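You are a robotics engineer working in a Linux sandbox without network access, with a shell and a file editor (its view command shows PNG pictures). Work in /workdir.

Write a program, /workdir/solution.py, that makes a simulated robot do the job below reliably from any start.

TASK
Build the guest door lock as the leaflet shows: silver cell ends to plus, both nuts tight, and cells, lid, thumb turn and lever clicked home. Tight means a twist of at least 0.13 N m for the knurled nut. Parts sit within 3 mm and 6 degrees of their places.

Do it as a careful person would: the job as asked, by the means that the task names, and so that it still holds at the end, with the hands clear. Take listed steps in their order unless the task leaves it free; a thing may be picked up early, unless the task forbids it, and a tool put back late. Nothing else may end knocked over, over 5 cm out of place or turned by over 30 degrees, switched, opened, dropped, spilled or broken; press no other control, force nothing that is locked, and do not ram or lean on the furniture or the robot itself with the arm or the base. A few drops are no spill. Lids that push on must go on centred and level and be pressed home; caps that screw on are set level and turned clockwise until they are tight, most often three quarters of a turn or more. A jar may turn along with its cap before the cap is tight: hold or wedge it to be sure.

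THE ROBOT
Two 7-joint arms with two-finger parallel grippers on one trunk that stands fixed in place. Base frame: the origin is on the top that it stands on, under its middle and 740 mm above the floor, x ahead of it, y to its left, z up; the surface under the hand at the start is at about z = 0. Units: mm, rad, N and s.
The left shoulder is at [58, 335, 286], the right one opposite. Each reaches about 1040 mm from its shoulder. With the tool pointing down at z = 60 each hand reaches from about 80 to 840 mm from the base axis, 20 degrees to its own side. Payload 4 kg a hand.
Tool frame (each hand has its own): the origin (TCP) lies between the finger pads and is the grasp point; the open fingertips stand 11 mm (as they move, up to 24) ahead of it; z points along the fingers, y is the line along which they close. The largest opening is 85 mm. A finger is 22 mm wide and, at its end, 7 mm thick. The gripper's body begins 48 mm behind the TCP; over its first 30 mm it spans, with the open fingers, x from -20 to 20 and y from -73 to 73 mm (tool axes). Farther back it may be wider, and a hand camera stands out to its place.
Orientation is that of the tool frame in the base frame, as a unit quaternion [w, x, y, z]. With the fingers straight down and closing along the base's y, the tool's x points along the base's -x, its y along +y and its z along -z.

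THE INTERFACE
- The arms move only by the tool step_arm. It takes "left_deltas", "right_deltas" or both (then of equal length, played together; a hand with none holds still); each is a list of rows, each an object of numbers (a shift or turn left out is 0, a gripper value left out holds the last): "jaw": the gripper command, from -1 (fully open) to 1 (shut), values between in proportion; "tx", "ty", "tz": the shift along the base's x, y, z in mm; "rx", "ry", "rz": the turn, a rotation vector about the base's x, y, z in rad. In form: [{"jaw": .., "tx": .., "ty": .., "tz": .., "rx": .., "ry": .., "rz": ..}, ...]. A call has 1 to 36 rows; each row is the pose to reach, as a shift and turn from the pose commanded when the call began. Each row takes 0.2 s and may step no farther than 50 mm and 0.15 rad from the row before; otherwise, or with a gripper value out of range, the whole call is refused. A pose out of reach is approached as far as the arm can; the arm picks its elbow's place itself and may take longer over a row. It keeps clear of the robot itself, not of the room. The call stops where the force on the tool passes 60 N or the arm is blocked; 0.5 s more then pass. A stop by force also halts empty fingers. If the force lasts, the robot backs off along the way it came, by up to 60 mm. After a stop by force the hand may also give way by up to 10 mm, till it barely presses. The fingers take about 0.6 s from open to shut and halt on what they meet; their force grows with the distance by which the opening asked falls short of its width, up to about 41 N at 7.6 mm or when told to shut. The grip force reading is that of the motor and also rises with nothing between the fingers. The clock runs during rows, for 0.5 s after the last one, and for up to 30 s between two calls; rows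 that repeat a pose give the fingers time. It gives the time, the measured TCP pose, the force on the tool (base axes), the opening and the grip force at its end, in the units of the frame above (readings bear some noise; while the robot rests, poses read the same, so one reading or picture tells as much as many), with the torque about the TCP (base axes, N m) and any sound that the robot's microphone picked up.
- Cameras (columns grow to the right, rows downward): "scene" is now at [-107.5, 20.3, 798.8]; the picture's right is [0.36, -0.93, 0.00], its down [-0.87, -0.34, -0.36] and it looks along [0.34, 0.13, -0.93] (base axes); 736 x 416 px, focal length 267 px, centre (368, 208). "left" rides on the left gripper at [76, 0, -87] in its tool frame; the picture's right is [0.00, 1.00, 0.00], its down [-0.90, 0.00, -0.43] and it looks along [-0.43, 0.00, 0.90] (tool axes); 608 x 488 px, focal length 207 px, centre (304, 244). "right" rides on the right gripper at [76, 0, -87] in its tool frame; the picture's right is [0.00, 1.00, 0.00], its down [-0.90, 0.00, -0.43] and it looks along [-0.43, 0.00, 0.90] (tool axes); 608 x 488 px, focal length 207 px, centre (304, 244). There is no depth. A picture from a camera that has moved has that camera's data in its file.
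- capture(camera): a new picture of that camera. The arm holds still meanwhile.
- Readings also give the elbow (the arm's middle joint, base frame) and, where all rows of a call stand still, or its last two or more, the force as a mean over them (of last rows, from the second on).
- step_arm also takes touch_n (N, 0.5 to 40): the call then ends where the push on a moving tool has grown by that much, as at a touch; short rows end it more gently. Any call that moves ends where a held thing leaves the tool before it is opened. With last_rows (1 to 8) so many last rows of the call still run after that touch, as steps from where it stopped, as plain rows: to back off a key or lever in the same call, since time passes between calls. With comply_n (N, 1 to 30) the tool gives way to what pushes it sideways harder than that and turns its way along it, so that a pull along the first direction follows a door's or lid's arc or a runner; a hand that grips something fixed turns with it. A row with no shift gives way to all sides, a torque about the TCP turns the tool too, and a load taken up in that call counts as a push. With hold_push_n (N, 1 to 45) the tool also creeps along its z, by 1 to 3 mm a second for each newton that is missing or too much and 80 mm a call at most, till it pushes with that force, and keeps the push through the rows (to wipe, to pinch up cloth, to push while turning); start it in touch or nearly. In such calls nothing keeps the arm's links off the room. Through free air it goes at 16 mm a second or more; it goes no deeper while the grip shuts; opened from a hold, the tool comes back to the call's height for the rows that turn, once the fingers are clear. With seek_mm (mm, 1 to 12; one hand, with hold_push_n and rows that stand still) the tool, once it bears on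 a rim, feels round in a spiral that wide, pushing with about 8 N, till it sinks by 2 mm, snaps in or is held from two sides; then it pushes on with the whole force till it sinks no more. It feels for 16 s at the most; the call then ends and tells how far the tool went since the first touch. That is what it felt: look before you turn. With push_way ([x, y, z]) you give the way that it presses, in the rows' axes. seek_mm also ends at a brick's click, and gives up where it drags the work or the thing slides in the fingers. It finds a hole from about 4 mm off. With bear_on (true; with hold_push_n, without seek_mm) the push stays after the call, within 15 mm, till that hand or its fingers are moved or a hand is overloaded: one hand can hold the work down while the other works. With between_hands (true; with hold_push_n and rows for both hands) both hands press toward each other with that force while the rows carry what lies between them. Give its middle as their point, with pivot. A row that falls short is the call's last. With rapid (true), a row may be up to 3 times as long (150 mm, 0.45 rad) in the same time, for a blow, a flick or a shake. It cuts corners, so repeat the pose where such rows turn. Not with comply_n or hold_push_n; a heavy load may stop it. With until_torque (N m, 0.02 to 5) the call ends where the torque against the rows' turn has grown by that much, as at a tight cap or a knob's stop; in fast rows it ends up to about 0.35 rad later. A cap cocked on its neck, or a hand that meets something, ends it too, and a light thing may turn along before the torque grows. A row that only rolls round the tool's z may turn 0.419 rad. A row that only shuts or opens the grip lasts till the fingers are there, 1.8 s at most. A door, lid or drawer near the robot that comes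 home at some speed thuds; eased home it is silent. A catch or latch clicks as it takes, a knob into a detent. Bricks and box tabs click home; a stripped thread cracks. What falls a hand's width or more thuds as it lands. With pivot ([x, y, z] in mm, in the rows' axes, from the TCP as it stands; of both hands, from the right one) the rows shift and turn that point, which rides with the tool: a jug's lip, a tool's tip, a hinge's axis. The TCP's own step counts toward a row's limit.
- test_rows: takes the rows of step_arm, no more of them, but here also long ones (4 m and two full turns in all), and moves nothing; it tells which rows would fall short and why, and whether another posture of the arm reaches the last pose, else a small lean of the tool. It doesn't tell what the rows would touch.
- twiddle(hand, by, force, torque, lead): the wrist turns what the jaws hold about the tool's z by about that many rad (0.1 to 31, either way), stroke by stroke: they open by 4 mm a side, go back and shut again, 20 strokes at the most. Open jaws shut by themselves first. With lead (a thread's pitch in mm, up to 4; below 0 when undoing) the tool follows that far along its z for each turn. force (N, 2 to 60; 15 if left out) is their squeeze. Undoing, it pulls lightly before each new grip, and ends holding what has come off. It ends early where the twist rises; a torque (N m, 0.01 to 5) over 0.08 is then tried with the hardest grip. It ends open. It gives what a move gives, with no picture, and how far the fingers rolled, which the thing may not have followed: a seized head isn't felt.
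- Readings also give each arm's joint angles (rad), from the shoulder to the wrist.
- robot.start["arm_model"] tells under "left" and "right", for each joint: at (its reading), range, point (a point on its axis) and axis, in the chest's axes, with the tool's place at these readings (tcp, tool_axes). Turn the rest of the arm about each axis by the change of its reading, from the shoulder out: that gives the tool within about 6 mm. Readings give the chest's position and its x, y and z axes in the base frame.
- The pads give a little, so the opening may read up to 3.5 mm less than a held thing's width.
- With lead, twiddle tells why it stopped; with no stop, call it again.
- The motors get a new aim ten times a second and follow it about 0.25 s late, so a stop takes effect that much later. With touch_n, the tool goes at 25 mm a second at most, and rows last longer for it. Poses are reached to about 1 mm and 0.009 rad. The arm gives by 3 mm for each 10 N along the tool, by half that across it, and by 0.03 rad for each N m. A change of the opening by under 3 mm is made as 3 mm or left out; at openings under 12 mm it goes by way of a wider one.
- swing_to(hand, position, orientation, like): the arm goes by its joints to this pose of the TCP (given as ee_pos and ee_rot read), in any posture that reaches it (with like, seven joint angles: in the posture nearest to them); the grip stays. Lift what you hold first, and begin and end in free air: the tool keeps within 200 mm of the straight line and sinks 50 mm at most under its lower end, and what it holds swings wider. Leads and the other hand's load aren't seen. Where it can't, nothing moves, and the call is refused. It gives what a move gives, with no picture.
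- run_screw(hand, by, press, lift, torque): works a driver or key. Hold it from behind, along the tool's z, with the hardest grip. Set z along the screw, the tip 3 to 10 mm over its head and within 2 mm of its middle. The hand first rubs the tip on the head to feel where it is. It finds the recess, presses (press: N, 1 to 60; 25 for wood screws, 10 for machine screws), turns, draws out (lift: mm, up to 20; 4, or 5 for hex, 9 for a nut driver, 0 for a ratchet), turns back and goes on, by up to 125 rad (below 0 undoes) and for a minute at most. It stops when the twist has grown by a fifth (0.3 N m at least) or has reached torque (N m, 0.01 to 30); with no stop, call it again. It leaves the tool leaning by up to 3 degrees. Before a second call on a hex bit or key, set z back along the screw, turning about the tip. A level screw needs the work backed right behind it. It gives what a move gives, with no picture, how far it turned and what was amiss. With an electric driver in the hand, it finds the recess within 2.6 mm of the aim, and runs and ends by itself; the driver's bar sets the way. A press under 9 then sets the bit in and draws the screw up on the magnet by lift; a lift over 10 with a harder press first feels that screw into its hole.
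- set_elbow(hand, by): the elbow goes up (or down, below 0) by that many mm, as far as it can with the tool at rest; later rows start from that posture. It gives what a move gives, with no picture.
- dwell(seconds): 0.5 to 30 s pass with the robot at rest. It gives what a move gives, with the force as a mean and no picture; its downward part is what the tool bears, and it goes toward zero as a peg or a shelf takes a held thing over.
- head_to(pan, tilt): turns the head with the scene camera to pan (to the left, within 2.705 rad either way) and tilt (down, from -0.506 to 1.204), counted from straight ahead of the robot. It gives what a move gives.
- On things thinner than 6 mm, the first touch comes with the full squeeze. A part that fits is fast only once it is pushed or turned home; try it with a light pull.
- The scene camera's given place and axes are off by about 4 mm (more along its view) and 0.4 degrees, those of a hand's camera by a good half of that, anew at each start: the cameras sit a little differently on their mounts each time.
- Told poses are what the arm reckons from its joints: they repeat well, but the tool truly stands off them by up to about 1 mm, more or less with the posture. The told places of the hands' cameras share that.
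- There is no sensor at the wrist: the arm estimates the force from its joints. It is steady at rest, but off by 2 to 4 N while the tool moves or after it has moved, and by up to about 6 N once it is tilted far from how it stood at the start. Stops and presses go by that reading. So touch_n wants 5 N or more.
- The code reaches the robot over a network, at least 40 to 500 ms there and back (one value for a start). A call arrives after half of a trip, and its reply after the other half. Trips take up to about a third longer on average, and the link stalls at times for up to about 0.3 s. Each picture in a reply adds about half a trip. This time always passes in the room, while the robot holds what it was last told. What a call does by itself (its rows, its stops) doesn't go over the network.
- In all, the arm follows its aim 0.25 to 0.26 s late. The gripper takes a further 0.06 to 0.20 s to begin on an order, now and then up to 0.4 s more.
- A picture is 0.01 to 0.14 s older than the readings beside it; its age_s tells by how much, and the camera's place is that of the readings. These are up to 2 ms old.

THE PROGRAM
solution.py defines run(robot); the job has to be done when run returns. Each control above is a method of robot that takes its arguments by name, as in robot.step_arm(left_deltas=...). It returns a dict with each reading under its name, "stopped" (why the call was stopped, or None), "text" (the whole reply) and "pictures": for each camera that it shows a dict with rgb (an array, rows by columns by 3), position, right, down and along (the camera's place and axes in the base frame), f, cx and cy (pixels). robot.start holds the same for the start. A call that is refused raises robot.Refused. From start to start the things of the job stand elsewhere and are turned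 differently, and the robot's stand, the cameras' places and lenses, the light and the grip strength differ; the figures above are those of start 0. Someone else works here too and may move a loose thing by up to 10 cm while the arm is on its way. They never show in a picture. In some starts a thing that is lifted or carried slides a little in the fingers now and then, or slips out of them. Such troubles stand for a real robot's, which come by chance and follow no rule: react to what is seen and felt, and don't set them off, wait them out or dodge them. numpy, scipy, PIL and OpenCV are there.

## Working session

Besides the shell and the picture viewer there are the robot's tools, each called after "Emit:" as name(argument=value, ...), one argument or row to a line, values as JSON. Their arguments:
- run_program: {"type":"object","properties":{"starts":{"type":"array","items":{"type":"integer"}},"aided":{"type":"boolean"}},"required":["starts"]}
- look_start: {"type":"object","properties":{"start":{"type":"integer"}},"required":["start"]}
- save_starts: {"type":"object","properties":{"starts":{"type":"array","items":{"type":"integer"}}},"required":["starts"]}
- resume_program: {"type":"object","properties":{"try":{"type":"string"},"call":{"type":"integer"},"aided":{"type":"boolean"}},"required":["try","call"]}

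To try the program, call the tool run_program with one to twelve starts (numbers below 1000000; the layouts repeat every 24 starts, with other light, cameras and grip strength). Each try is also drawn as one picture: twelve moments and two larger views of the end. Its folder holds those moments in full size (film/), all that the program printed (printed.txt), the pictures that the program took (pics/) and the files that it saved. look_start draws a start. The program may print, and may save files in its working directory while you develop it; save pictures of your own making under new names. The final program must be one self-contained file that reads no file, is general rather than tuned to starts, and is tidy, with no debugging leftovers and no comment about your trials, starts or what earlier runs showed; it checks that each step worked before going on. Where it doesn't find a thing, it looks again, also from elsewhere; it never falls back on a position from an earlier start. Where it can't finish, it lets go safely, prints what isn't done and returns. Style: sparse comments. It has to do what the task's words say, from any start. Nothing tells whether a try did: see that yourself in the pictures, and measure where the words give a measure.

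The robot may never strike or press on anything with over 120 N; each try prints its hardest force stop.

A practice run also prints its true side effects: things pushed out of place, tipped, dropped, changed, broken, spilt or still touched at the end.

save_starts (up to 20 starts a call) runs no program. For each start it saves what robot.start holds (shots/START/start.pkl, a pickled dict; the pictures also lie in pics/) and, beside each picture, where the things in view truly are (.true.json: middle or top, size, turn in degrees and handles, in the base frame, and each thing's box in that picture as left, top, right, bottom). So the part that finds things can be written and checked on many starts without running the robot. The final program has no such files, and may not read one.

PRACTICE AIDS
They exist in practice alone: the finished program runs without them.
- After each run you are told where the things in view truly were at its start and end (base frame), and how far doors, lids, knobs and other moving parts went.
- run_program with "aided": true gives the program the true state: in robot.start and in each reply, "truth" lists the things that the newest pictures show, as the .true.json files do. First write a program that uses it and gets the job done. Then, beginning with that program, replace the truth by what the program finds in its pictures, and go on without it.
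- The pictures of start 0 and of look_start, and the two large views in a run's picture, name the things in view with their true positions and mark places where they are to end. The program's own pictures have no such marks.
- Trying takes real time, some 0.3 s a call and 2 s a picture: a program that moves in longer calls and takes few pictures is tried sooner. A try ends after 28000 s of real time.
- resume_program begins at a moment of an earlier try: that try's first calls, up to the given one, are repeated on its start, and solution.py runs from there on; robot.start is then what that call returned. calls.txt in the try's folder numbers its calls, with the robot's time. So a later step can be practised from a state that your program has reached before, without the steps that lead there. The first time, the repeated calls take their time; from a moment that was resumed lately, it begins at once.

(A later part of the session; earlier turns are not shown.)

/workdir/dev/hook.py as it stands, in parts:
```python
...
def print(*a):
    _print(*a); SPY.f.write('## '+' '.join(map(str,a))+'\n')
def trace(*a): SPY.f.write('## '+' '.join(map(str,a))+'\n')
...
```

Emit:
run_program(
  starts=[72,73,74,75,76,77,78,79,80,81,82,83],
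  aided=true,
)

```text
start 72: the program ran to its end; ended at 1814 s after 651 calls; force stops 0; side effects: none; picture: runs/020_start72/film.png
truly, at the start (base frame, mm): spring cassette middle [413.0, 304.0, 7.0], turned 92.0 degrees; lock circuit board middle [112.0, 153.0, 7.0], turned 43.0 degrees; square spindle middle [477.0, 405.0, 41.0], turned -93.0 degrees; brass tailpiece middle [474.0, 355.0, 34.0], turned -93.0 degrees; cell holder middle [216.0, 415.0, 7.0], turned 88.0 degrees; lock cover middle [484.0, 9.0, 13.0], turned 59.0 degrees; lock cell middle [279.0, 596.0, 7.0], turned 92.0 degrees; lock cell middle [381.0, 404.0, 7.0], turned -149.0 degrees; lock cell middle [147.0, 290.0, 7.0], turned 30.0 degrees; lock cell middle [231.0, 278.0, 7.0], turned -139.0 degrees; knurled nut middle [274.0, -149.0, 7.0], turned 15.0 degrees; knurled nut middle [596.0, -234.0, 7.0], turned 86.0 degrees; battery lid middle [308.0, -367.0, 13.0], turned -104.0 degrees; thumb turn middle [370.0, -205.0, 11.0], turned 7.0 degrees; door lever middle [115.0, -152.0, 11.0], turned -108.0 degrees; leaflet middle [673.0, 87.0, 133.0], turned -90.0 degrees
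truly, at the end (base frame, mm): lock cover middle [295.0, 113.0, 74.0], turned -90.0 degrees; knurled nut middle [295.0, 34.0, 94.0], turned 24.0 degrees; knurled nut middle [295.0, 190.0, 94.0], turned 122.0 degrees; battery lid middle [295.0, -42.0, 74.0], turned -90.0 degrees; thumb turn middle [295.0, 108.0, 98.0], turned 90.0 degrees; door lever middle [471.0, 101.0, 11.0], turned -97.0 degrees
door [295.16  49.48   0.44] -90.03835617414619 0.765561128075873 [ 1.51  1.49 -4.11 -0.69  1.02  2.98] [ 0.01  0.8  -1.39 -2.57 -0.98 -2.89]
missing [] weak [('nut', 0.89)]
spindle: it does not sit right
lever: it does not sit in the fingers as it should
lever: it does not sit in the fingers as it should
lever: it does not sit in the fingers as it should
lever: it does not sit in the fingers as it should
lever: there is no way to take it
lever: there is no way to take it
lever: there is no way to take it
lever: there is no way to take it
lever: there is no way to take it
lever: there is no way to take it
lever: it does not sit in the fingers as it should
lever: it does not sit in the fingers as it should
lever: there is no way to take it
lever: there is no way to take it
Stopped: the lever could not be fitted. Not fitted: lever
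real 1782 s, cpu 161 s

start 73: the program ran to its end; ended at 2007 s after 693 calls; force stops 0; side effects: none; picture: runs/020_start73/film.png
truly, at the start (base frame, mm): spring cassette middle [523.0, 439.0, 7.0], turned 115.0 degrees; lock circuit board middle [365.0, 254.0, 7.0], turned -96.0 degrees; square spindle middle [499.0, 260.0, 41.0], turned -70.0 degrees; brass tailpiece middle [516.0, 213.0, 34.0], turned -70.0 degrees; cell holder middle [244.0, 294.0, 7.0], turned 29.0 degrees; lock cover middle [385.0, -369.0, 13.0], turned 69.0 degrees; lock cell middle [335.0, 475.0, 7.0], turned -3.0 degrees; lock cell middle [322.0, 152.0, 7.0], turned 18.0 degrees; lock cell middle [366.0, 331.0, 7.0], turned 101.0 degrees; knurled nut middle [133.0, -299.0, 7.0], turned 158.0 degrees; knurled nut middle [358.0, -540.0, 7.0], turned 118.0 degrees; battery lid middle [258.0, -543.0, 13.0], turned 111.0 degrees; thumb turn middle [421.0, -187.0, 11.0], turned 164.0 degrees; door lever middle [497.0, 37.0, 11.0], turned 71.0 degrees; cell rest middle [333.0, 433.0, 5.0], turned -109.0 degrees; oil can middle [710.0, 450.0, 93.0], turned -70.0 degrees
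truly, at the end (base frame, mm): lock cover middle [295.0, 14.0, 74.0], turned -90.0 degrees; knurled nut middle [295.0, -66.0, 94.0], turned 169.0 degrees; knurled nut middle [295.0, 90.0, 94.0], turned -174.0 degrees; battery lid middle [295.0, -142.0, 74.0], turned -90.0 degrees; thumb turn middle [295.0, 8.0, 98.0], turned -90.0 degrees; door lever middle [347.0, 51.0, 109.0], turned -90.0 degrees
door [295.13 -49.89   0.27] -89.95726981815264 0.7336540998676571 [ 0.31  2.44  0.99  3.84  1.82 -0.14] [-1.7   3.04 -1.6  -0.61 -0.69  1.68]
missing [] weak [('nut', 0.89)]
spindle: it does not sit right
lever: it does not sit in the fingers as it should
lever: it does not sit in the fingers as it should
lever: it does not sit in the fingers as it should
lever: it does not sit in the fingers as it should
lever: there is no way to take it
The lock is built.
real 1951 s, cpu 194 s

start 74: the program ran to its end; ended at 2074 s after 715 calls; force stops 0; side effects: none; picture: runs/020_start74/film.png
truly, at the start (base frame, mm): spring cassette middle [101.0, 26.0, 7.0], turned 34.0 degrees; lock circuit board middle [422.0, -364.0, 7.0], turned 130.0 degrees; square spindle middle [475.0, -24.0, 41.0], turned -73.0 degrees; cell holder middle [250.0, -129.0, 7.0], turned 4.0 degrees; lock cover middle [360.0, -614.0, 13.0], turned -10.0 degrees; lock cell middle [518.0, 77.0, 7.0], turned -29.0 degrees; lock cell middle [479.0, -271.0, 7.0], turned 60.0 degrees; lock cell middle [387.0, -45.0, 7.0], turned -69.0 degrees; lock cell middle [466.0, 142.0, 7.0], turned -60.0 degrees; knurled nut middle [578.0, -660.0, 7.0], turned 123.0 degrees; knurled nut middle [263.0, -702.0, 7.0], turned 75.0 degrees; battery lid middle [221.0, -834.0, 13.0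], turned 142.0 degrees; thumb turn middle [434.0, -719.0, 11.0], turned 86.0 degrees; door lever middle [121.0, -537.0, 11.0], turned -73.0 degrees; spindle block middle [490.0, -72.0, 13.0], turned -73.0 degrees; lever rest middle [495.0, -600.0, 20.0], turned -180.0 degrees
truly, at the end (base frame, mm): spring cassette middle [295.0, -248.0, 72.0], turned 90.0 degrees; square spindle middle [296.0, -248.0, 80.0], turned -90.0 degrees; lock cover middle [295.0, -287.0, 74.0], turned -90.0 degrees; knurled nut middle [295.0, -366.0, 94.0], turned 116.0 degrees; knurled nut middle [295.0, -210.0, 94.0], turned 137.0 degrees; battery lid middle [295.0, -442.0, 74.0], turned -90.0 degrees; thumb turn middle [295.0, -292.0, 98.0], turned 90.0 degrees; door lever middle [203.0, 30.0, 23.0], turned 46.0 degrees
door [ 294.83 -350.35    0.62] -89.9851321826181 0.7544134790166551 [ 0.52 -1.24  3.08 -4.27  0.52 -0.06] [ 0.87  0.91 -0.25  0.07 -0.08 -0.24]
missing [] weak []
lever: it does not sit in the fingers as it should
lever: it slipped out
lever: it does not sit in the fingers as it should
lever: it does not sit in the fingers as it should
lever: it does not sit in the fingers as it should
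lever: it does not sit in the fingers as it should
lever: it does not sit in the fingers as it should
lever: there is no way to take it
lever: it does not sit in the fingers as it should
lever: it does not sit in the fingers as it should
lever: it does not sit in the fingers as it should
lever: there is no way to take it
lever: there is no way to take it
lever: there is no way to take it
Stopped: the lever could not be fitted. Not fitted: lever
real 1963 s, cpu 143 s

start 75: the program ran to its end; ended at 2053 s after 776 calls; force stops 1, the hardest at 61 N; side effects: none; picture: runs/020_start75/film.png
truly, at the start (base frame, mm): spring cassette middle [240.0, 318.0, 7.0], turned -74.0 degrees; lock circuit board middle [483.0, 406.0, 7.0], turned 127.0 degrees; square spindle middle [492.0, 289.0, 41.0], turned -83.0 degrees; brass tailpiece middle [499.0, 239.0, 34.0], turned -83.0 degrees; cell holder middle [180.0, 50.0, 7.0], turned -55.0 degrees; lock cover middle [492.0, -5.0, 13.0], turned 85.0 degrees; lock cell middle [359.0, 177.0, 7.0], turned 162.0 degrees; lock cell middle [227.0, 448.0, 7.0], turned -34.0 degrees; lock cell middle [293.0, 210.0, 7.0], turned -121.0 degrees; lock cell middle [423.0, 204.0, 7.0], turned -79.0 degrees; knurled nut middle [430.0, -553.0, 7.0], turned 45.0 degrees; knurled nut middle [168.0, -491.0, 7.0], turned 66.0 degrees; battery lid middle [118.0, -173.0, 13.0], turned 116.0 degrees; thumb turn middle [384.0, -497.0, 11.0], turned -145.0 degrees; door lever middle [412.0, -292.0, 18.0], turned 107.0 degrees; cell rest middle [340.0, 385.0, 5.0], turned -90.0 degrees
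truly, at the end (base frame, mm): spring cassette middle [295.0, 52.0, 72.0], turned -90.0 degrees; square spindle middle [295.0, 52.0, 80.0], turned -90.0 degrees; lock cover middle [295.0, 13.0, 74.0], turned -90.0 degrees; knurled nut middle [295.0, 90.0, 94.0], turned 110.0 degrees; knurled nut middle [295.0, -66.0, 94.0], turned -90.0 degrees; battery lid middle [295.0, -142.0, 74.0], turned -90.0 degrees; thumb turn middle [295.0, 8.0, 98.0], turned -90.0 degrees; door lever middle [416.0, -104.0, 40.0], turned -90.0 degrees
door [294.46 -50.26   0.66] -89.93963294611362 0.7628054998170516 [ 1.7   0.01 -0.24  1.86 -0.3   2.22] [-2.22 -0.98 -0.14 -2.51  0.21 -0.05]
missing [] weak []
spindle: it does not sit right
lever: there is no way to take it
lever: it does not sit in the fingers as it should
lever: it does not sit in the fingers as it should
lever: it does not sit in the fingers as it should
lever: it does not sit in the fingers as it should
lever: it does not sit in the fingers as it should
lever: it does not sit in the fingers as it should
lever: it does not sit in the fingers as it should
lever: it does not sit in the fingers as it should
lever: it has slid too far in the fingers
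lever: it does not sit in the fingers as it should
lever: there is no way to take it
lever: there is no way to take it
Stopped: the lever could not be fitted. Not fitted: lever
real 2025 s, cpu 185 s

start 76: the program ran to its end; ended at 1418 s after 495 calls; force stops 0; side effects: none; picture: runs/020_start76/film.png
truly, at the start (base frame, mm): spring cassette middle [366.0, 36.0, 7.0], turned 160.0 degrees; lock circuit board middle [234.0, 216.0, 7.0], turned -11.0 degrees; square spindle middle [416.0, 288.0, 41.0], turned -88.0 degrees; brass tailpiece middle [418.0, 238.0, 34.0], turned -88.0 degrees; cell holder middle [251.0, 308.0, 7.0], turned 178.0 degrees; lock cover middle [310.0, -232.0, 13.0], turned 0.0 degrees; lock cell middle [505.0, 471.0, 7.0], turned 67.0 degrees; lock cell middle [340.0, 250.0, 7.0], turned 87.0 degrees; lock cell middle [155.0, 392.0, 7.0], turned -142.0 degrees; lock cell middle [233.0, 482.0, 16.0], turned 52.0 degrees; knurled nut middle [359.0, -287.0, 7.0], turned -101.0 degrees; knurled nut middle [184.0, -408.0, 7.0], turned 83.0 degrees; battery lid middle [264.0, -369.0, 13.0], turned -114.0 degrees; thumb turn middle [320.0, -484.0, 11.0], turned -37.0 degrees; door lever middle [457.0, -298.0, 18.0], turned -170.0 degrees; spindle block middle [418.0, 238.0, 13.0], turned -88.0 degrees
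truly, at the end (base frame, mm): lock cover middle [245.0, 63.0, 74.0], turned -90.0 degrees; knurled nut middle [245.0, 140.0, 94.0], turned -60.0 degrees; knurled nut middle [245.0, -16.0, 94.0], turned 153.0 degrees; battery lid middle [245.0, -92.0, 74.0], turned -90.0 degrees; thumb turn middle [245.0, 58.0, 98.0], turned 90.0 degrees; door lever middle [296.0, 102.0, 110.0], turned -89.0 degrees
door [245.14  -0.17   0.43] -90.01185837050322 0.7634609318345799 [ 0.55 -0.5   0.69  0.46 -4.6  -0.12] [-0.55 -0.52  2.43  3.07 -2.89  1.19]
missing [] weak []
spindle: it does not sit right
The lock is built.
real 1436 s, cpu 126 s

start 77: the program ran to its end; ended at 2738 s after 937 calls; force stops 0; side effects: none; picture: runs/020_start77/film.png
truly, at the start (base frame, mm): spring cassette middle [312.0, 87.0, 7.0], turned -97.0 degrees; lock circuit board middle [399.0, -124.0, 7.0], turned 106.0 degrees; square spindle middle [401.0, 188.0, 41.0], turned -84.0 degrees; brass tailpiece middle [407.0, 139.0, 34.0], turned -84.0 degrees; cell holder middle [53.0, 176.0, 7.0], turned -85.0 degrees; lock cover middle [299.0, -471.0, 13.0], turned 0.0 degrees; lock cell middle [303.0, 221.0, 16.0], turned 132.0 degrees; lock cell middle [473.0, 295.0, 7.0], turned 165.0 degrees; lock cell middle [166.0, 222.0, 7.0], turned 9.0 degrees; lock cell middle [381.0, 321.0, 7.0], turned -70.0 degrees; knurled nut middle [552.0, -526.0, 7.0], turned 116.0 degrees; knurled nut middle [357.0, -339.0, 7.0], turned 47.0 degrees; battery lid middle [227.0, -598.0, 13.0], turned -5.0 degrees; thumb turn middle [415.0, -602.0, 11.0], turned 111.0 degrees; door lever middle [470.0, -237.0, 11.0], turned -58.0 degrees; spindle block middle [407.0, 139.0,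 13.0], turned -84.0 degrees
truly, at the end (base frame, mm): brass tailpiece middle [245.0, -142.0, 73.0], turned -90.0 degrees; cell holder middle [245.0, -290.0, 72.0], turned -90.0 degrees; lock cover middle [245.0, -137.0, 74.0], turned -90.0 degrees; lock cell middle [257.0, -321.0, 76.0], turned -90.0 degrees; lock cell middle [234.0, -266.0, 76.0], turned -90.0 degrees; lock cell middle [234.0, -321.0, 76.0], turned -91.0 degrees; lock cell middle [257.0, -266.0, 76.0], turned -90.0 degrees; knurled nut middle [245.0, -60.0, 94.0], turned 178.0 degrees; knurled nut middle [245.0, -216.0, 94.0], turned -177.0 degrees; battery lid middle [227.0, -598.0, 13.0], turned -5.0 degrees; thumb turn middle [415.0, -602.0, 11.0], turned 111.0 degrees; door lever middle [470.0, -237.0, 11.0], turned -58.0 degrees
door [ 244.98 -200.13    0.27] -89.9706354281911 0.7641074716826661 [ 0.4   0.54 -7.39  3.86  1.21 -0.38] [ 1.83  0.95  0.66  3.51 -1.26  1.31]
missing [] weak []
board: the fingers missed it
tailpiece: it does not sit right
tailpiece: it does not sit right
nut: it does not sit right
nut: it is not where it was
nut: it is not where it was
nut: it is not where it was
nut: it is not where it was
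nut: it is not where it was
nut: it is not where it was
nut: it is not where it was
nut: it is not where it was
nut: it is not where it was
nut: it is not where it was
nut: it is not where it was
nut: it is not where it was
nut: it is not where it was
Stopped: the nut could not be fitted. Not fitted: nut, lid, thumb turn, lever
real 2326 s, cpu 261 s

start 78: the program ran to its end; ended at 1583 s after 522 calls; force stops 0; side effects: none; picture: runs/020_start78/film.png
truly, at the start (base frame, mm): spring cassette middle [483.0, 170.0, 7.0], turned 175.0 degrees; lock circuit board middle [206.0, 188.0, 7.0], turned -110.0 degrees; square spindle middle [529.0, 101.0, 41.0], turned -86.0 degrees; brass tailpiece middle [533.0, 51.0, 34.0], turned -86.0 degrees; cell holder middle [421.0, -187.0, 7.0], turned -14.0 degrees; lock cover middle [292.0, -473.0, 13.0], turned 5.0 degrees; lock cell middle [323.0, -42.0, 7.0], turned -21.0 degrees; lock cell middle [345.0, 195.0, 7.0], turned -11.0 degrees; lock cell middle [333.0, 59.0, 7.0], turned 48.0 degrees; lock cell middle [119.0, 103.0, 7.0], turned -121.0 degrees; knurled nut middle [552.0, -570.0, 7.0], turned 179.0 degrees; knurled nut middle [392.0, -730.0, 7.0], turned 86.0 degrees; battery lid middle [192.0, -704.0, 13.0], turned 29.0 degrees; door lever middle [519.0, -426.0, 16.0], turned -54.0 degrees; spindle block middle [533.0, 51.0, 13.0], turned -86.0 degrees; lever rest middle [505.0, -447.0, 20.0], turned -155.0 degrees
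truly, at the end (base frame, mm): lock cover middle [295.0, -187.0, 74.0], turned -90.0 degrees; knurled nut middle [295.0, -110.0, 94.0], turned -112.0 degrees; knurled nut middle [295.0, -266.0, 94.0], turned 121.0 degrees; battery lid middle [295.0, -342.0, 74.0], turned -90.0 degrees; thumb turn middle [295.0, -194.0, 98.0], turned 90.0 degrees; door lever middle [346.0, -148.0, 110.0], turned -90.0 degrees
door [ 295.08 -250.01   -0.13] -89.98858219442208 0.7308132305841949 [ 0.99  1.4   2.88  2.98  4.14 -1.77] [ 0.87  0.73  2.3   3.   -1.28  3.78]
missing [] weak []
holder: it does not sit in the fingers as it should
holder: the fingers missed it
The lock is built.
real 1610 s, cpu 161 s

start 79: the program ran to its end; ended at 1393 s after 532 calls; force stops 0; side effects: annex ring binder tipped; annex ring binder on the floor; annex ring binder was pushed out of place; picture: runs/020_start79/film.png
truly, at the start (base frame, mm): spring cassette middle [238.0, 256.0, 7.0], turned -148.0 degrees; lock circuit board middle [437.0, 79.0, 7.0], turned 108.0 degrees; square spindle middle [408.0, 252.0, 41.0], turned -76.0 degrees; brass tailpiece middle [420.0, 203.0, 34.0], turned -76.0 degrees; cell holder middle [272.0, 152.0, 7.0], turned 52.0 degrees; lock cover middle [297.0, -342.0, 13.0], turned -6.0 degrees; lock cell middle [307.0, 269.0, 7.0], turned -83.0 degrees; lock cell middle [112.0, 121.0, 7.0], turned 169.0 degrees; lock cell middle [311.0, 420.0, 7.0], turned -117.0 degrees; lock cell middle [238.0, 425.0, 7.0], turned 135.0 degrees; knurled nut middle [559.0, -538.0, 7.0], turned 38.0 degrees; knurled nut middle [23.0, -141.0, 7.0], turned -174.0 degrees; battery lid middle [287.0, -471.0, 13.0], turned 16.0 degrees; door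 lever middle [352.0, -86.0, 11.0], turned -118.0 degrees; spindle block middle [420.0, 203.0, 13.0], turned -76.0 degrees; cell rest middle [290.0, 335.0, 5.0], turned -90.0 degrees
truly, at the end (base frame, mm): spring cassette middle [245.0, 2.0, 72.0], turned 180.0 degrees; lock circuit board middle [245.0, -80.0, 76.0], turned -90.0 degrees; square spindle middle [336.0, 148.0, 35.0], turned -83.0 degrees; brass tailpiece middle [420.0, 203.0, 34.0], turned -75.0 degrees; cell holder middle [272.0, 152.0, 7.0], turned 52.0 degrees; lock cover middle [297.0, -342.0, 13.0], turned -6.0 degrees; lock cell middle [307.0, 269.0, 7.0], turned -83.0 degrees; lock cell middle [112.0, 121.0, 7.0], turned 169.0 degrees; lock cell middle [311.0, 420.0, 7.0], turned -117.0 degrees; lock cell middle [238.0, 425.0, 7.0], turned 135.0 degrees; knurled nut middle [559.0, -538.0, 7.0], turned 38.0 degrees; knurled nut middle [23.0, -141.0, 7.0], turned -174.0 degrees; battery lid middle [287.0, -471.0, 13.0], turned 16.0 degrees; thumb turn middle [281.0, -617.0, 11.0], turned -147.0 degrees; door lever middle [352.0, -86.0, 11.0], turned -118.0 degrees
door [ 244.73 -100.18   -0.08] -89.99536556746764 0.7157098494741846 [-0.3   1.71  3.34  0.47 -3.   -1.49] [-0.36 -2.14  5.16  0.21  5.51 -0.98]
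missing [] weak []
spindle: it slipped out
spindle: there is no way to take it
spindle: it is not where it was
spindle: it is not where it was
spindle: there is no way to take it
spindle: stopped in row 6 (left hand): the arm was blocked (hand on something outside); the commanded pose is now the measured one
spindle: stopped in row 6 (left hand): the arm was blocked (hand on something outside); the commanded pose is now the measured one
spindle: it is not where it was
spindle: it is not where it was
spindle: the fingers missed it
spindle: there is no way to take it
Stopped: the spindle could not be fitted. Not fitted: spindle, tailpiece, holder, cell, cell, cell, cell, cover, nut, nut, lid, thumb turn, lever
real 1210 s, cpu 127 s

start 80: the program ran to its end; ended at 1276 s after 437 calls; force stops 0; side effects: none; picture: runs/020_start80/film.png
truly, at the start (base frame, mm): spring cassette middle [407.0, -234.0, 7.0], turned 34.0 degrees; lock circuit board middle [443.0, -96.0, 7.0], turned 102.0 degrees; square spindle middle [318.0, 65.0, 41.0], turned -96.0 degrees; cell holder middle [199.0, 60.0, 7.0], turned 11.0 degrees; lock cover middle [268.0, -524.0, 13.0], turned -3.0 degrees; lock cell middle [70.0, -160.0, 7.0], turned 101.0 degrees; lock cell middle [338.0, 241.0, 7.0], turned 153.0 degrees; lock cell middle [445.0, 128.0, 7.0], turned 47.0 degrees; lock cell middle [170.0, 230.0, 7.0], turned -84.0 degrees; knurled nut middle [37.0, -425.0, 7.0], turned 174.0 degrees; knurled nut middle [402.0, -451.0, 7.0], turned 85.0 degrees; battery lid middle [62.0, -659.0, 13.0], turned -117.0 degrees; thumb turn middle [161.0, -763.0, 11.0], turned 127.0 degrees; door lever middle [389.0, -733.0, 11.0], turned 146.0 degrees; lever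 rest middle [445.0, -550.0, 20.0], turned 180.0 degrees; spindle block middle [313.0, 15.0, 13.0], turned -96.0 degrees
truly, at the end (base frame, mm): spring cassette middle [245.0, -198.0, 72.0], turned 90.0 degrees; lock circuit board middle [245.0, -280.0, 76.0], turned -90.0 degrees; square spindle middle [245.0, -198.0, 80.0], turned -180.0 degrees; cell holder middle [245.0, -390.0, 72.0], turned -90.0 degrees; lock cover middle [268.0, -524.0, 13.0], turned -3.0 degrees; lock cell middle [228.0, -348.0, 83.0], turned -72.0 degrees; lock cell middle [256.0, -365.0, 76.0], turned -90.0 degrees; lock cell middle [515.0, -363.0, 7.0], turned 94.0 degrees; lock cell middle [434.0, -351.0, 7.0], turned -91.0 degrees; knurled nut middle [37.0, -425.0, 7.0], turned 174.0 degrees; knurled nut middle [402.0, -451.0, 7.0], turned 85.0 degrees; battery lid middle [62.0, -659.0, 13.0], turned -117.0 degrees; thumb turn middle [161.0, -763.0, 11.0], turned 127.0 degrees; door lever middle [389.0, -733.0, 11.0], turned 146.0 degrees
door [ 244.91 -300.5    -0.09] -90.09434673640213 0.7305405312813092 [-3.14 -0.55  1.65 -5.33 -5.3  -1.78] [-0.27  0.52  1.04  0.5   1.25 -1.32]
missing [] weak []
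cell: it slipped out
cell: it does not sit right
cell: the fingers missed it
cell: there is no way to take it
cell: the arm falls short
cell: the arm falls short
cell: it has slid too far in the fingers
cell: it slipped out
cell: there is no way to take it
cell: it does not go in
Stopped: the cell could not be fitted. Not fitted: cell, cell, cell, cover, nut, nut, lid, thumb turn, lever
real 1579 s, cpu 433 s

start 81: the program ran to its end; ended at 1803 s after 757 calls; force stops 0; side effects: none; picture: runs/020_start81/film.png
truly, at the start (base frame, mm): spring cassette middle [291.0, 102.0, 7.0], turned -91.0 degrees; lock circuit board middle [363.0, 106.0, 7.0], turned -89.0 degrees; square spindle middle [445.0, 203.0, 41.0], turned -92.0 degrees; brass tailpiece middle [443.0, 153.0, 34.0], turned -92.0 degrees; cell holder middle [163.0, 208.0, 7.0], turned -131.0 degrees; lock cover middle [299.0, -450.0, 13.0], turned 8.0 degrees; lock cell middle [355.0, 174.0, 7.0], turned -64.0 degrees; lock cell middle [513.0, 364.0, 7.0], turned 111.0 degrees; lock cell middle [461.0, 309.0, 7.0], turned 72.0 degrees; lock cell middle [552.0, 317.0, 7.0], turned 86.0 degrees; knurled nut middle [250.0, -534.0, 7.0], turned 75.0 degrees; battery lid middle [111.0, -173.0, 13.0], turned -89.0 degrees; thumb turn middle [479.0, -654.0, 11.0], turned 41.0 degrees; door lever middle [424.0, -103.0, 11.0], turned -115.0 degrees; cell rest middle [340.0, 285.0, 5.0], turned -90.0 degrees; spindle block middle [443.0, 153.0, 13.0], turned -92.0 degrees
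truly, at the end (base frame, mm): square spindle middle [295.0, -48.0, 80.0], turned -90.0 degrees; brass tailpiece middle [295.0, -92.0, 73.0], turned -90.0 degrees; cell holder middle [295.0, -240.0, 72.0], turned -90.0 degrees; lock cover middle [295.0, -87.0, 74.0], turned -90.0 degrees; lock cell middle [307.0, -216.0, 76.0], turned -90.0 degrees; lock cell middle [284.0, -271.0, 76.0], turned -90.0 degrees; lock cell middle [284.0, -216.0, 76.0], turned -90.0 degrees; lock cell middle [307.0, -271.0, 76.0], turned -90.0 degrees; knurled nut middle [295.0, -10.0, 94.0], turned 143.0 degrees; battery lid middle [111.0, -173.0, 13.0], turned -89.0 degrees; thumb turn middle [479.0, -654.0, 11.0], turned 41.0 degrees; door lever middle [424.0, -103.0, 11.0], turned -115.0 degrees
door [ 294.98 -150.4     0.54] -90.00590648767664 0.7829593789790312 [ 1.13 -0.25 -5.62  0.54  2.76  2.47] [ 2.96  0.16 -0.05 -0.05  1.74 -3.4 ]
missing [] weak []
spindle: it does not sit right
nut: it is not where it was
nut: it is not where it was
nut: it is not where it was
nut: it is not where it was
nut: it is not where it was
nut: it is not where it was
nut: it is not where it was
nut: it is not where it was
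nut: it is not where it was
nut: it is not where it was
nut: it is not where it was
nut: it is not where it was
nut: it is not where it was
nut: it is not where it was
Stopped: the nut could not be fitted. Not fitted: nut, lid, thumb turn, lever
real 1742 s, cpu 217 s

start 82: the program ran to its end; ended at 1718 s after 716 calls; force stops 0; side effects: none; picture: runs/020_start82/film.png
truly, at the start (base frame, mm): spring cassette middle [541.0, -222.0, 7.0], turned -151.0 degrees; lock circuit board middle [488.0, -329.0, 7.0], turned 44.0 degrees; square spindle middle [454.0, 4.0, 41.0], turned -80.0 degrees; brass tailpiece middle [463.0, -45.0, 34.0], turned -80.0 degrees; cell holder middle [347.0, -31.0, 7.0], turned 24.0 degrees; lock cover middle [401.0, -650.0, 13.0], turned -119.0 degrees; lock cell middle [170.0, -103.0, 7.0], turned -2.0 degrees; lock cell middle [394.0, -132.0, 7.0], turned -62.0 degrees; lock cell middle [510.0, 90.0, 7.0], turned 1.0 degrees; lock cell middle [95.0, 88.0, 7.0], turned 20.0 degrees; knurled nut middle [283.0, -651.0, 7.0], turned -109.0 degrees; knurled nut middle [422.0, -498.0, 7.0], turned -44.0 degrees; battery lid middle [144.0, -584.0, 13.0], turned -50.0 degrees; thumb turn middle [280.0, -837.0, 11.0], turned 9.0 degrees; door lever middle [588.0, -609.0, 17.0], turned -43.0 degrees; spindle block middle [463.0, -45.0, 13.0], turned -80.0 degrees
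truly, at the end (base frame, mm): square spindle middle [295.0, -248.0, 80.0], turned -90.0 degrees; brass tailpiece middle [295.0, -292.0, 73.0], turned -90.0 degrees; cell holder middle [295.0, -440.0, 72.0], turned -90.0 degrees; lock cover middle [295.0, -287.0, 74.0], turned -90.0 degrees; lock cell middle [284.0, -416.0, 76.0], turned -90.0 degrees; lock cell middle [307.0, -471.0, 76.0], turned -90.0 degrees; lock cell middle [307.0, -416.0, 76.0], turned -90.0 degrees; lock cell middle [284.0, -471.0, 76.0], turned -90.0 degrees; knurled nut middle [270.0, -367.0, 95.0], turned -64.0 degrees; knurled nut middle [295.0, -210.0, 94.0], turned -3.0 degrees; thumb turn middle [280.0, -837.0, 11.0], turned 9.0 degrees; door lever middle [588.0, -609.0, 17.0], turned -43.0 degrees
door [ 295.12 -350.26    0.29] -90.0053565528702 0.7506039789532573 [ 2.   -0.69  0.48 -2.03 -1.28  0.58] [ 0.41  0.95  1.4  -2.12 -3.23 -0.89]
missing [] weak []
cell: it slipped out
nut: it slipped out
nut: it is not at its seat
nut: there is no way to take it
nut: there is no way to take it
nut: there is no way to take it
nut: there is no way to take it
nut: there is no way to take it
nut: there is no way to take it
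nut: there is no way to take it
nut: there is no way to take it
nut: there is no way to take it
nut: there is no way to take it
Stopped: the nut could not be fitted. Not fitted: nut, lid, thumb turn, lever
real 1605 s, cpu 136 s

start 83: the program ran to its end; ended at 1496 s after 560 calls; force stops 0; side effects: none; picture: runs/020_start83/film.png
truly, at the start (base frame, mm): spring cassette middle [296.0, 24.0, 7.0], turned 135.0 degrees; lock circuit board middle [499.0, -158.0, 7.0], turned -52.0 degrees; square spindle middle [485.0, 93.0, 41.0], turned -95.0 degrees; brass tailpiece middle [481.0, 43.0, 34.0], turned -95.0 degrees; cell holder middle [520.0, 266.0, 7.0], turned -72.0 degrees; lock cover middle [288.0, -499.0, 13.0], turned -22.0 degrees; lock cell middle [278.0, 141.0, 16.0], turned -164.0 degrees; lock cell middle [398.0, 71.0, 7.0], turned -38.0 degrees; lock cell middle [154.0, -63.0, 7.0], turned -86.0 degrees; lock cell middle [408.0, -178.0, 7.0], turned -18.0 degrees; knurled nut middle [260.0, -753.0, 7.0], turned 128.0 degrees; knurled nut middle [428.0, -722.0, 7.0], turned 0.0 degrees; battery lid middle [101.0, -620.0, 13.0], turned -162.0 degrees; thumb turn middle [461.0, -652.0, 11.0], turned 45.0 degrees; door lever middle [316.0, -646.0, 11.0], turned -91.0 degrees; spindle block middle [481.0, 43.0, 13.0], turned -95.0 degrees
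truly, at the end (base frame, mm): square spindle middle [295.0, -148.0, 80.0], turned -90.0 degrees; brass tailpiece middle [295.0, -192.0, 73.0], turned -90.0 degrees; cell holder middle [295.0, -340.0, 72.0], turned -90.0 degrees; lock cover middle [295.0, -187.0, 74.0], turned -90.0 degrees; lock cell middle [307.0, -371.0, 76.0], turned -91.0 degrees; lock cell middle [284.0, -371.0, 76.0], turned -90.0 degrees; lock cell middle [284.0, -316.0, 76.0], turned -89.0 degrees; lock cell middle [307.0, -316.0, 76.0], turned -90.0 degrees; knurled nut middle [295.0, -110.0, 94.0], turned -137.0 degrees; knurled nut middle [284.0, -268.0, 94.0], turned 39.0 degrees; battery lid middle [101.0, -620.0, 13.0], turned -162.0 degrees; thumb turn middle [461.0, -652.0, 11.0], turned 45.0 degrees; door lever middle [316.0, -646.0, 11.0], turned -91.0 degrees
door [ 294.85 -250.06   -0.65] -90.01839276834052 0.6926447183301853 [-0.74  1.6   2.36  7.18 -1.97 -0.83] [-0.21 -0.69 -1.65  0.2  -1.66 -1.21]
missing [] weak []
tailpiece: it does not sit right
tailpiece: it does not sit right
cell: the fingers missed it
cell: there is no way to take it
nut: it is not at its seat
nut: there is no way to take it
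nut: it is not where it was
nut: it is not where it was
nut: there is no way to take it
nut: there is no way to take it
nut: there is no way to take it
nut: it is not where it was
Stopped: the nut could not be fitted. Not fitted: nut, lid, thumb turn, lever
real 1616 s, cpu 251 s
```

```bash
cd /workdir/runs; cat > ../dev/st.py <<'EOF'
import sys,re,glob,numpy as np,collections
np.set_printoptions(precision=1,suppress=True,linewidth=200)
D=collections.defaultdict(list)
num=lambda s:[float(x) for x in re.findall(r'-?\d+\.?\d*(?:e-?\d+)?',s)]
for f in sorted(sum([glob.glob(f'/workdir/runs/{a}_start*/trace.txt') for a in sys.argv[1].split(',')],[])):
    s=f.split('start')[1].split('/')[0]; k=None
    for l in open(f):
        if not l.startswith('##'): continue
        l=l[2:].strip()
        if l.startswith('plan'): k=l.split()[1]
        for key in ('confirm','in hand','heights','seated','click','nut ','cell ','at '):
            if l.startswith(key): D[key,k].append((s,l[len(key):]))
for (key,k),L in sorted(D.items(),key=lambda x:x[0][0]):
    if key.strip() not in sys.argv[2].split(','): continue
    if key=='heights': print(key,k,' '.join('%s'%np.array(num(l.split(']')[0])) for s,l in L)); continue
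    if key=='click': print(key,k,collections.Counter(l.split()[0]+l.split('[')[1] for s,l in L),np.percentile([num(l)[1] for s,l in L],[0,25,50,75,100])); continue
    if key=='nut ': print(key,[l for s,l in L]); continue
    A=[num(l.split('TRUE')[0])[:8 if key=='in hand' else 4 if key=='confirm' else 7]+(num(l.split('TRUE')[1])[:3] if 'TRUE' in l else [0,0,0]) for s,l in L]; A=np.array(A)
    np.set_printoptions(precision=2 if key=='confirm' else 1)
    print(key,k,len(A),'med',np.median(A,0),'mad',1.5*np.median(abs(A-np.median(A,0)),0), 'minq %.2f'%A[:,{'in hand':6,'confirm':0,'seated':6}.get(key,0)].min())
EOF
python3 ../dev/st.py 020 "in hand,seated,click,heights,nut"
```

```text
click cell Counter({"30'heard: snap']": 41, '30]': 1, '38]': 1}) [-8.2  0.9  1.3  1.6  5.7]
click lid Counter({"30'heard: snap']": 6}) [-6.6 -4.7 -0.5  0.2  0.2]
click thumb Counter({"30'heard: snap']": 6}) [-4.8 -3.7 -2.  -1.5 -0.4]
click lever Counter({'30]': 7, '38]': 6, "30'heard: snap', 'heard: pop']": 1, "30'heard: snap']": 1, "38'heard: snap']": 1}) [-28.1 -21.9 -15.1  -7.2  -0.4]
heights cassette [ 3.5 -0.4] [-0.5 -0.5] [-0.4 -0.7] [-0.4 -0.9] [-0.  -0.2] [3.9 3.5 0.1] [2.5 2.4] [ 0.7 -0.1] [1. 0.] [ 0.1 -0.7] [0.2 0. ] [2.8 2.5 1.3]
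heights board [ 0.2 -0. ] [0.4 0.4] [0.6 0.4] [0.6 0.5] [-0.4 -0.4] [-0.1 -0.2] [0.1 0.1] [0.2 0.1] [1.1 1. ] [0.6 0.6] [0.9 0.7] [1.2 1. ]
heights spindle [17.1 -0.3] [1.7 1.7] [-0.7 -0.8] [35.6 35.6 20. ] [25.1 25.1  9. ] [23.5 23.5  7.9] [ 19.4  19.4 -11.6] [-0.1 -0.2] [0.2 0.2] [3.6 3.1] [17.2 -0.4] [-0.5 -0.5] [-0.2 -0.2] [0.2 0.2] [0.8 0.7] [16.8 -0.1] [2.7 2.7] [ 0.  -0.1] [17.5  0.2]
heights tailpiece [-0.3 -0.3] [-1. -1.] [-0.2 -0.3] [-0.6 -0.6] [-0.9 -0.9] [16.8 -0.8] [1.4 1.4] [22.9 22.8 20.9] [1.5 1.5] [0.5 0.5] [0.3 0.1] [-0.2 -0.2] [14.  13.9  6.7] [-0.5 -0.5] [3.1 3.1] [-1.2 -1.2]
heights holder [-0.2 -0.3] [-0.5 -0.5] [0.3 0.3] [0.5 0.5] [0.7 0.5] [0.5 0.6] [-0.2 -0.3] [1.5 1.6] [-0.1 -0.2] [-0.3 -0.3] [0.5 0.4]
heights cover [ 0.1 -0.1] [0.5 0.4] [ 0.  -0.2] [0.1 0.1] [0.8 0.7] [-0. -0.] [0.6 0.8] [-0.4 -0.4] [0.1 0.2] [9.9 7.9 5.8] [1.3 1.2]
heights nut [5.6 5.6] [5.2 4.3] [4.8 4.8] [5. 5.] [4.9 4.8] [5.5 5.3] [8.3 5. ] [8.  4.8] [4.3 4.3] [5.1 5.1] [5.3 5.3] [4.2 4. ] [5.8 5.6] [5.6 5.6] [5.4 5.4] [5. 5.] [6.2 6.2] [5.8 5.5] [4.5 4.4]
heights lid [1.1 1.1] [1.6 0.4] [ 1. -0.] [ 1.5 -0.4] [1.6 1.6] [3.1 0.1]
heights thumb [3.9 3.5] [ 1.3 -0.2] [1.2 1.2] [2.6 1.1] [2.7 2.5] [-3.1 -4.8]
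heights lever [-4.2 -3.5] [1.  0.9] [14.5 14.1 11.9] [ 1.8 -0.1] [30.5 19.5  7.5] [22.5 22.2  8.1] [28.6 28.4 27.8] [28.3 28.1 17.6] [27.7 27.7  3.3] [26.6 25.2 -6.6] [ 3.8 -5.1] [13.8 13.6  8. ]
in hand cassette 12 med [-0.3 -0.   0.2 -0.   1.  -0.1  0.6  0.5  0.1 -0.2  1.1] mad [0.4 0.  0.4 0.1 2.5 0.1 0.1 0.1 0.5 0.6 0.3] minq 0.43
in hand board 12 med [-0.3  0.   0.1  0.  -0.   0.   0.6  0.6  0.1 -0.1  0.8] mad [0.6 0.2 0.6 0.1 0.3 0.1 0.  0.1 0.4 0.7 0.5] minq 0.48
in hand spindle 22 med [ 0.  -0.   0.4  0.  -1.  -0.   0.7  0.6  0.1 -0.7  1.1] mad [0.5 0.1 0.3 0.1 0.9 0.  0.1 0.1 0.9 0.3 1.1] minq 0.52
in hand tailpiece 20 med [ 0.1 -0.   0.4  0.   0.1 -0.   0.7  0.6  0.1 -0.3  0.8] mad [0.5 0.1 0.3 0.1 1.7 0.  0.1 0.1 0.7 0.4 1.2] minq 0.39
in hand holder 12 med [-0.1 -0.   0.3  0.1  0.1  0.1  0.5  0.4  0.1  0.4  1. ] mad [0.4 0.1 0.4 0.1 0.6 0.2 0.1 0.1 0.2 0.5 0.7] minq 0.16
in hand cell 63 med [-0.1  0.   0.1  0.  -0.1 -0.1  0.7  0.6  0.2 -0.7  1.1] mad [0.4 0.1 0.8 0.  1.4 0.2 0.1 0.1 0.5 1.  2.5] minq 0.17
in hand cover 13 med [-0.1  0.   0.1  0.1 -0.  -0.1  0.7  0.7 -0.3 -0.3  0.5] mad [0.2 0.1 0.4 0.1 0.6 0.1 0.1 0.1 0.4 0.4 0.5] minq 0.33
in hand nut 22 med [-0.7  0.   0.5  0.  -0.3 -0.4  0.6  0.5  0.5  0.3  0.9] mad [0.4 0.1 0.5 0.  0.3 1.  0.1 0.2 0.4 0.5 0.8] minq 0.28
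in hand lid 6 med [-0.1  0.   0.2 -0.   0.1  0.1  0.6  0.6  0.2  0.6  0.7] mad [0.4 0.  0.2 0.1 0.3 0.2 0.1 0.1 0.2 0.6 1. ] minq 0.46
in hand thumb 9 med [-0.1  0.   0.2  0.  -0.3 -0.   0.4  0.5  0.   0.1  1.6] mad [0.3 0.  0.1 0.  0.6 0.  0.1 0.1 0.4 0.9 1.8] minq 0.32
in hand lever 55 med [ 0.   0.   0.   0.   0.1 -0.   0.2  0.2 -4.2 -0.5 -7.5] mad [ 0.9  0.1  0.9  0.1  1.8  0.3  0.2  0.2  9.5  1.7 20.5] minq 0.05
nut  ['True [ 0.58 -0.36  1.46]', 'True [-2.09  3.31  1.58]', 'True [-0.13 -0.05  1.56]', 'True [-0.39  0.18  0.28]', 'True [ 0.54 -1.93  2.22]', 'True [-0.05 -0.14  1.95]', 'True [-0.07 -1.54  0.93]', 'True [-1.28 -0.26  2.42]', 'True [-0.12 -0.7   2.09]', 'True [ 0.44 -0.9   1.64]', 'True [-0.75  0.21  2.01]', 'False [-0.79 -0.84  0.45]', 'True [-0.5  -0.13  0.52]', 'True [-1.6   2.72  1.89]', 'True [ 0.48 -0.85  2.06]', 'True [ 0.16 -0.36 -0.18]', 'False [1.2  0.9  5.61]', 'True [ 0.33 -0.85  0.57]', 'False [-5.04 -2.23  7.6 ]']
seated cassette 12 med [ 0.7 -0.2  0.1 -0.1 -0.1  0.   0.7 -0.1  0.9  0.7] mad [0.8 0.3 1.6 2.3 0.8 0.3 0.  0.2 0.2 0.4] minq 0.59
seated board 12 med [ 0.   0.2  0.  -0.3  0.2  0.1  0.8  0.1 -0.2  1.4] mad [0.2 0.3 0.2 0.2 0.3 0.2 0.1 0.2 0.2 0.4] minq 0.69
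seated spindle 16 med [-0.  -0.   0.4 -0.2  0.  -0.5  0.6 -0.1  0.9  0.6] mad [1.1 0.5 3.3 0.5 0.1 0.6 0.1 0.2 0.2 0.1] minq 0.36
seated tailpiece 15 med [-0.2 -0.2  0.4 -0.3 -0.1 -0.2  0.6  0.   0.7  0.7] mad [0.6 1.1 1.6 0.9 0.3 1.  0.  0.2 0.2 0.3] minq 0.50
seated holder 11 med [-0.  -0.1 -0.5  0.3 -0.3  0.1  0.6  0.   0.5  0.9] mad [0.4 0.1 1.5 0.6 0.8 0.3 0.1 0.2 0.3 0.3] minq 0.47
seated cell 84 med [-0.8  0.1  5.3  0.   0.9 -0.   0.8  0.1 -0.3  5.3] mad [0.4 0.5 4.8 0.  1.6 0.5 0.  0.3 0.5 4.4] minq 0.47
seated cover 10 med [-0.   0.1  0.5  0.  -0.1  0.   0.9 -0.1  0.2  0.6] mad [0.2 0.2 0.2 0.2 0.1 0.1 0.  0.2 0.2 0.2] minq 0.79
seated nut 19 med [-0.   0.1 -0.3  0.1 -0.3  0.   0.6 -0.1 -0.3  1.1] mad [0.2 0.2 0.9 1.7 0.8 0.  0.1 0.2 0.3 0.5] minq 0.06
seated lid 6 med [-0.2 -0.2  0.7  0.1 -0.4  0.   0.6 -0.1  0.2  0.6] mad [0.5 0.2 0.  0.3 0.3 0.2 0.  0.1 0.3 0.2] minq 0.33
seated thumb 6 med [-1.1 -0.1 -0.6 -0.4 -0.3 -0.1  0.6 -0.1  0.9  0.6] mad [0.2 0.1 0.5 0.2 0.2 0.1 0.  0.2 0.3 0.2] minq 0.52
seated lever 3 med [-1.2 -0.2 -8.2 -0.2 -0.5  0.2  0.6 -0.2  0.6  1.2] mad [0.3 2.3 1.3 2.4 0.9 0.4 0.  0.1 0.3 0.9] minq 0.45
```

```bash
cd /workdir/runs; cat > ../dev/tv.sh <<'EOF'
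#!/bin/bash
# tv.sh run 'pattern' nlines [all]
f=/workdir/runs/$1/trace.txt; n=$(grep -n -E "$2" $f | sed -n "${5:-1}p" | cut -d: -f1)
if [ "$4" = all ]; then tail -n +$n $f; else tail -n +$n $f | grep -E "^##|capture|REFUSED|heard|left the|blocked" ; fi | head -$3 | sed -e 's/  */ /g' -e 's/\[ /[/g' -e 's/^## //' -e 's/stops so far[^|]*//' -e 's/ (left hand)//; s/ (right hand)//' -e 's/stopped in row/row/' -e 's/^[0-9]* capture//' | cut -c1-${W:-190}
EOF
chmod +x ../dev/tv.sh; for s in 72 76 78; do echo == $s; ../dev/tv.sh 020_start$s "plan lever" 24; done
```

```text
== 72
plan lever handover left 6.9 lean 0.03 0.26 26.5 [127.44 -166.43 28.73] [291.32 150.88 134.01] TRUE[-0.1 0.4 -0.3] yaw-108.0 tilt90 z[-4.0, 26.0]
 left #87
confirm lever 1.49 [0.95 0.55 0.01] [-0.06 -0.21 -0.16 -0. ] [1.48] TRUE[0.2 0.2 -0.3] yaw-108.0 tilt90 z[-4.0, 26.0]
at [0.05 -0.38 0.77 0.01 0. -0. ]
 left #88
in hand [-0.33 0.02 -0.86 0.08 1.54 -0.16] [0.58, 0.52] TRUE[-1.1 -0.7 -0.4] yaw82.0 tilt47 z[189.0, 262.0]
 right #89
seen by taker 0.6445024999244442 [-0.8 0.97 -2.5 0.01 0. -0.01] TRUE[-0.1 -2. 1.5] yaw81.0 tilt47 z[189.0, 262.0]
 right #90
in hand [0.66 0.15 -0.42 -0.24 -0.19 0.03] [0.19, 0.18] TRUE[-7.3 2.9 -21.2] yaw-87.0 tilt28 z[79.0, 179.0]
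lever: it does not sit in the fingers as it should
look near lever [481.11 8.89 11.73]
 right #91
 right #92
plan lever direct right 0.9 lean 0.31 0.00 39.6 [451.46 40.19 49.66] [295.23 150.88 134.52] TRUE[0.8 1. 1.2] yaw-131.0 tilt17 z[-30.0, 52.0]
 right #93
confirm lever 1.35 [0.86 0.49 0. ] [-0.2 0.05 -0.09 -0. ] [1.37] TRUE[0.7 0.9 1.3] yaw-131.0 tilt17 z[-30.0, 52.0]
at [0.13 -0.13 0.52 -0. 0. -0. ]
 right #94
in hand [0.16 0.01 -0.31 0.05 0.84 -0.14] [0.11, 0.09] TRUE[-27. 0.9 -40.3] yaw-90.0 tilt58 z[44.0, 177.0]
lever: it does not sit in the fingers as it should
look near lever [473.86 107.5 22.55]
 right #95
 right #96
== 76
plan lever handover right 7.3 lean 0.05 0.00 26.5 [489.67 -273.32 35.32] [245.16 101.23 134.52] TRUE[-0.2 1.5 1.3] yaw-170.0 tilt90 z[-1.0, 37.0]
 right #87
confirm lever 1.39 [0.89 0.55 0.05] [-1.26 0.25 2.5 -0.02] [1.36] TRUE[-1.2 0.9 1.1] yaw-170.0 tilt90 z[-1.0, 37.0]
at [-0.25 0.25 0.41 0. 0. 0. ]
 right #88
in hand [-2.75 0.07 -3.08 0.04 3.52 -0.06] [0.57, 0.66] TRUE[1.4 0.5 1.1] yaw-94.0 tilt45 z[203.0, 258.0]
 left #89
seen by taker 0.5460299451189687 [-1.5 -1.78 -1.71 0. -0. -0.05] TRUE[0.9 1.5 1.2] yaw-94.0 tilt45 z[203.0, 258.0]
 left #90
in hand [-3.07 0. 5.04 -0.09 -7.38 0.21] [0.19, 0.44] TRUE[2.9 0.1 2.5] yaw-90.0 tilt14 z[104.0, 179.0]
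 left #91
in hand [-0.21 -0.03 0.19 0.02 0.1 0.04] [0.51, 0.46] TRUE[2.5 0.2 2.7] yaw-89.0 tilt7 z[123.0, 183.0]
heights [3.81 -5.09] [-1.2 0.99] [-5.5 1.6 0.5]
486 t1402.9 step_ l {'touch_n': 30} p[242.1, 101.9, 132.6] F[-4.2, 0.9, -0.2] w26.0 g42.1 ey255.8 heard: snap | row 6: TOUCH
click 30 -7.8 ['heard: snap']
 left #92
 left #93
seated [-1.38 -0.25 -10.23 -0.22 -1.08 0.5 ] support 0.60 TRUE[-0.3 0.8 1.2] yaw-89.0 tilt0 z[87.0, 133.0]
The lock is built.
== 78
plan lever handover right 8.7 lean 0.10 0.00 19.5 [552.17 -452.73 29.63] [295.06 -148.61 133.96] TRUE[1.8 0.8 0.1] yaw-54.0 tilt90 z[-4.0, 35.0]
 right #95
confirm lever 1.49 [0.9 0.61 0.02] [-2.22 -0.24 -0.91 -0.01] [1.42] TRUE[1.7 -0.5 0. ] yaw-54.0 tilt90 z[-4.0, 35.0]
at [-0.08 0.48 0.12 -0. -0. -0. ]
 right #96
in hand [0.53 0.12 0.44 0.25 -1.28 -0.05] [0.58, 0.55] TRUE[0.6 1. 0.4] yaw-86.0 tilt45 z[202.0, 257.0]
 left #97
seen by taker 0.5686708455285682 [1.75 -0.02 -1.41 -0.02 0.01 0.04] TRUE[0.6 2.1 2.7] yaw-86.0 tilt45 z[202.0, 257.0]
 left #98
in hand [-4.57 -0.07 4.41 -0.14 -4.81 -0.29] [0.44, 0.59] TRUE[5.9 -0.3 8.7] yaw-90.0 tilt3 z[124.0, 177.0]
 left #99
in hand [-0.42 -0.07 0.35 -0.15 0.03 0.05] [0.65, 0.59] TRUE[5.3 -0.8 9.4] yaw-90.0 tilt2 z[135.0, 185.0]
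heights [13.83 13.63 8.03] [0.05 3.95] [1.2 -1.9 -3.1]
click 30 -5.4 []
513 t1567.2 step_ l {'touch_n': 38} p[296.3, -147.2, 111.2] F[3.2, -2.0, 0.9] w26.0 g42.2 ey74.9 heard: snap | row 14: TOUCH
click 38 -28.1 ['heard: snap']
 left #100
 left #101
seated [-1.16 -1.79 -7.26 -4.05 0.57 0.23] support 0.58 TRUE[-0.2 0.6 1.8] yaw-90.0 tilt0 z[87.0, 133.0]
The lock is built.
```

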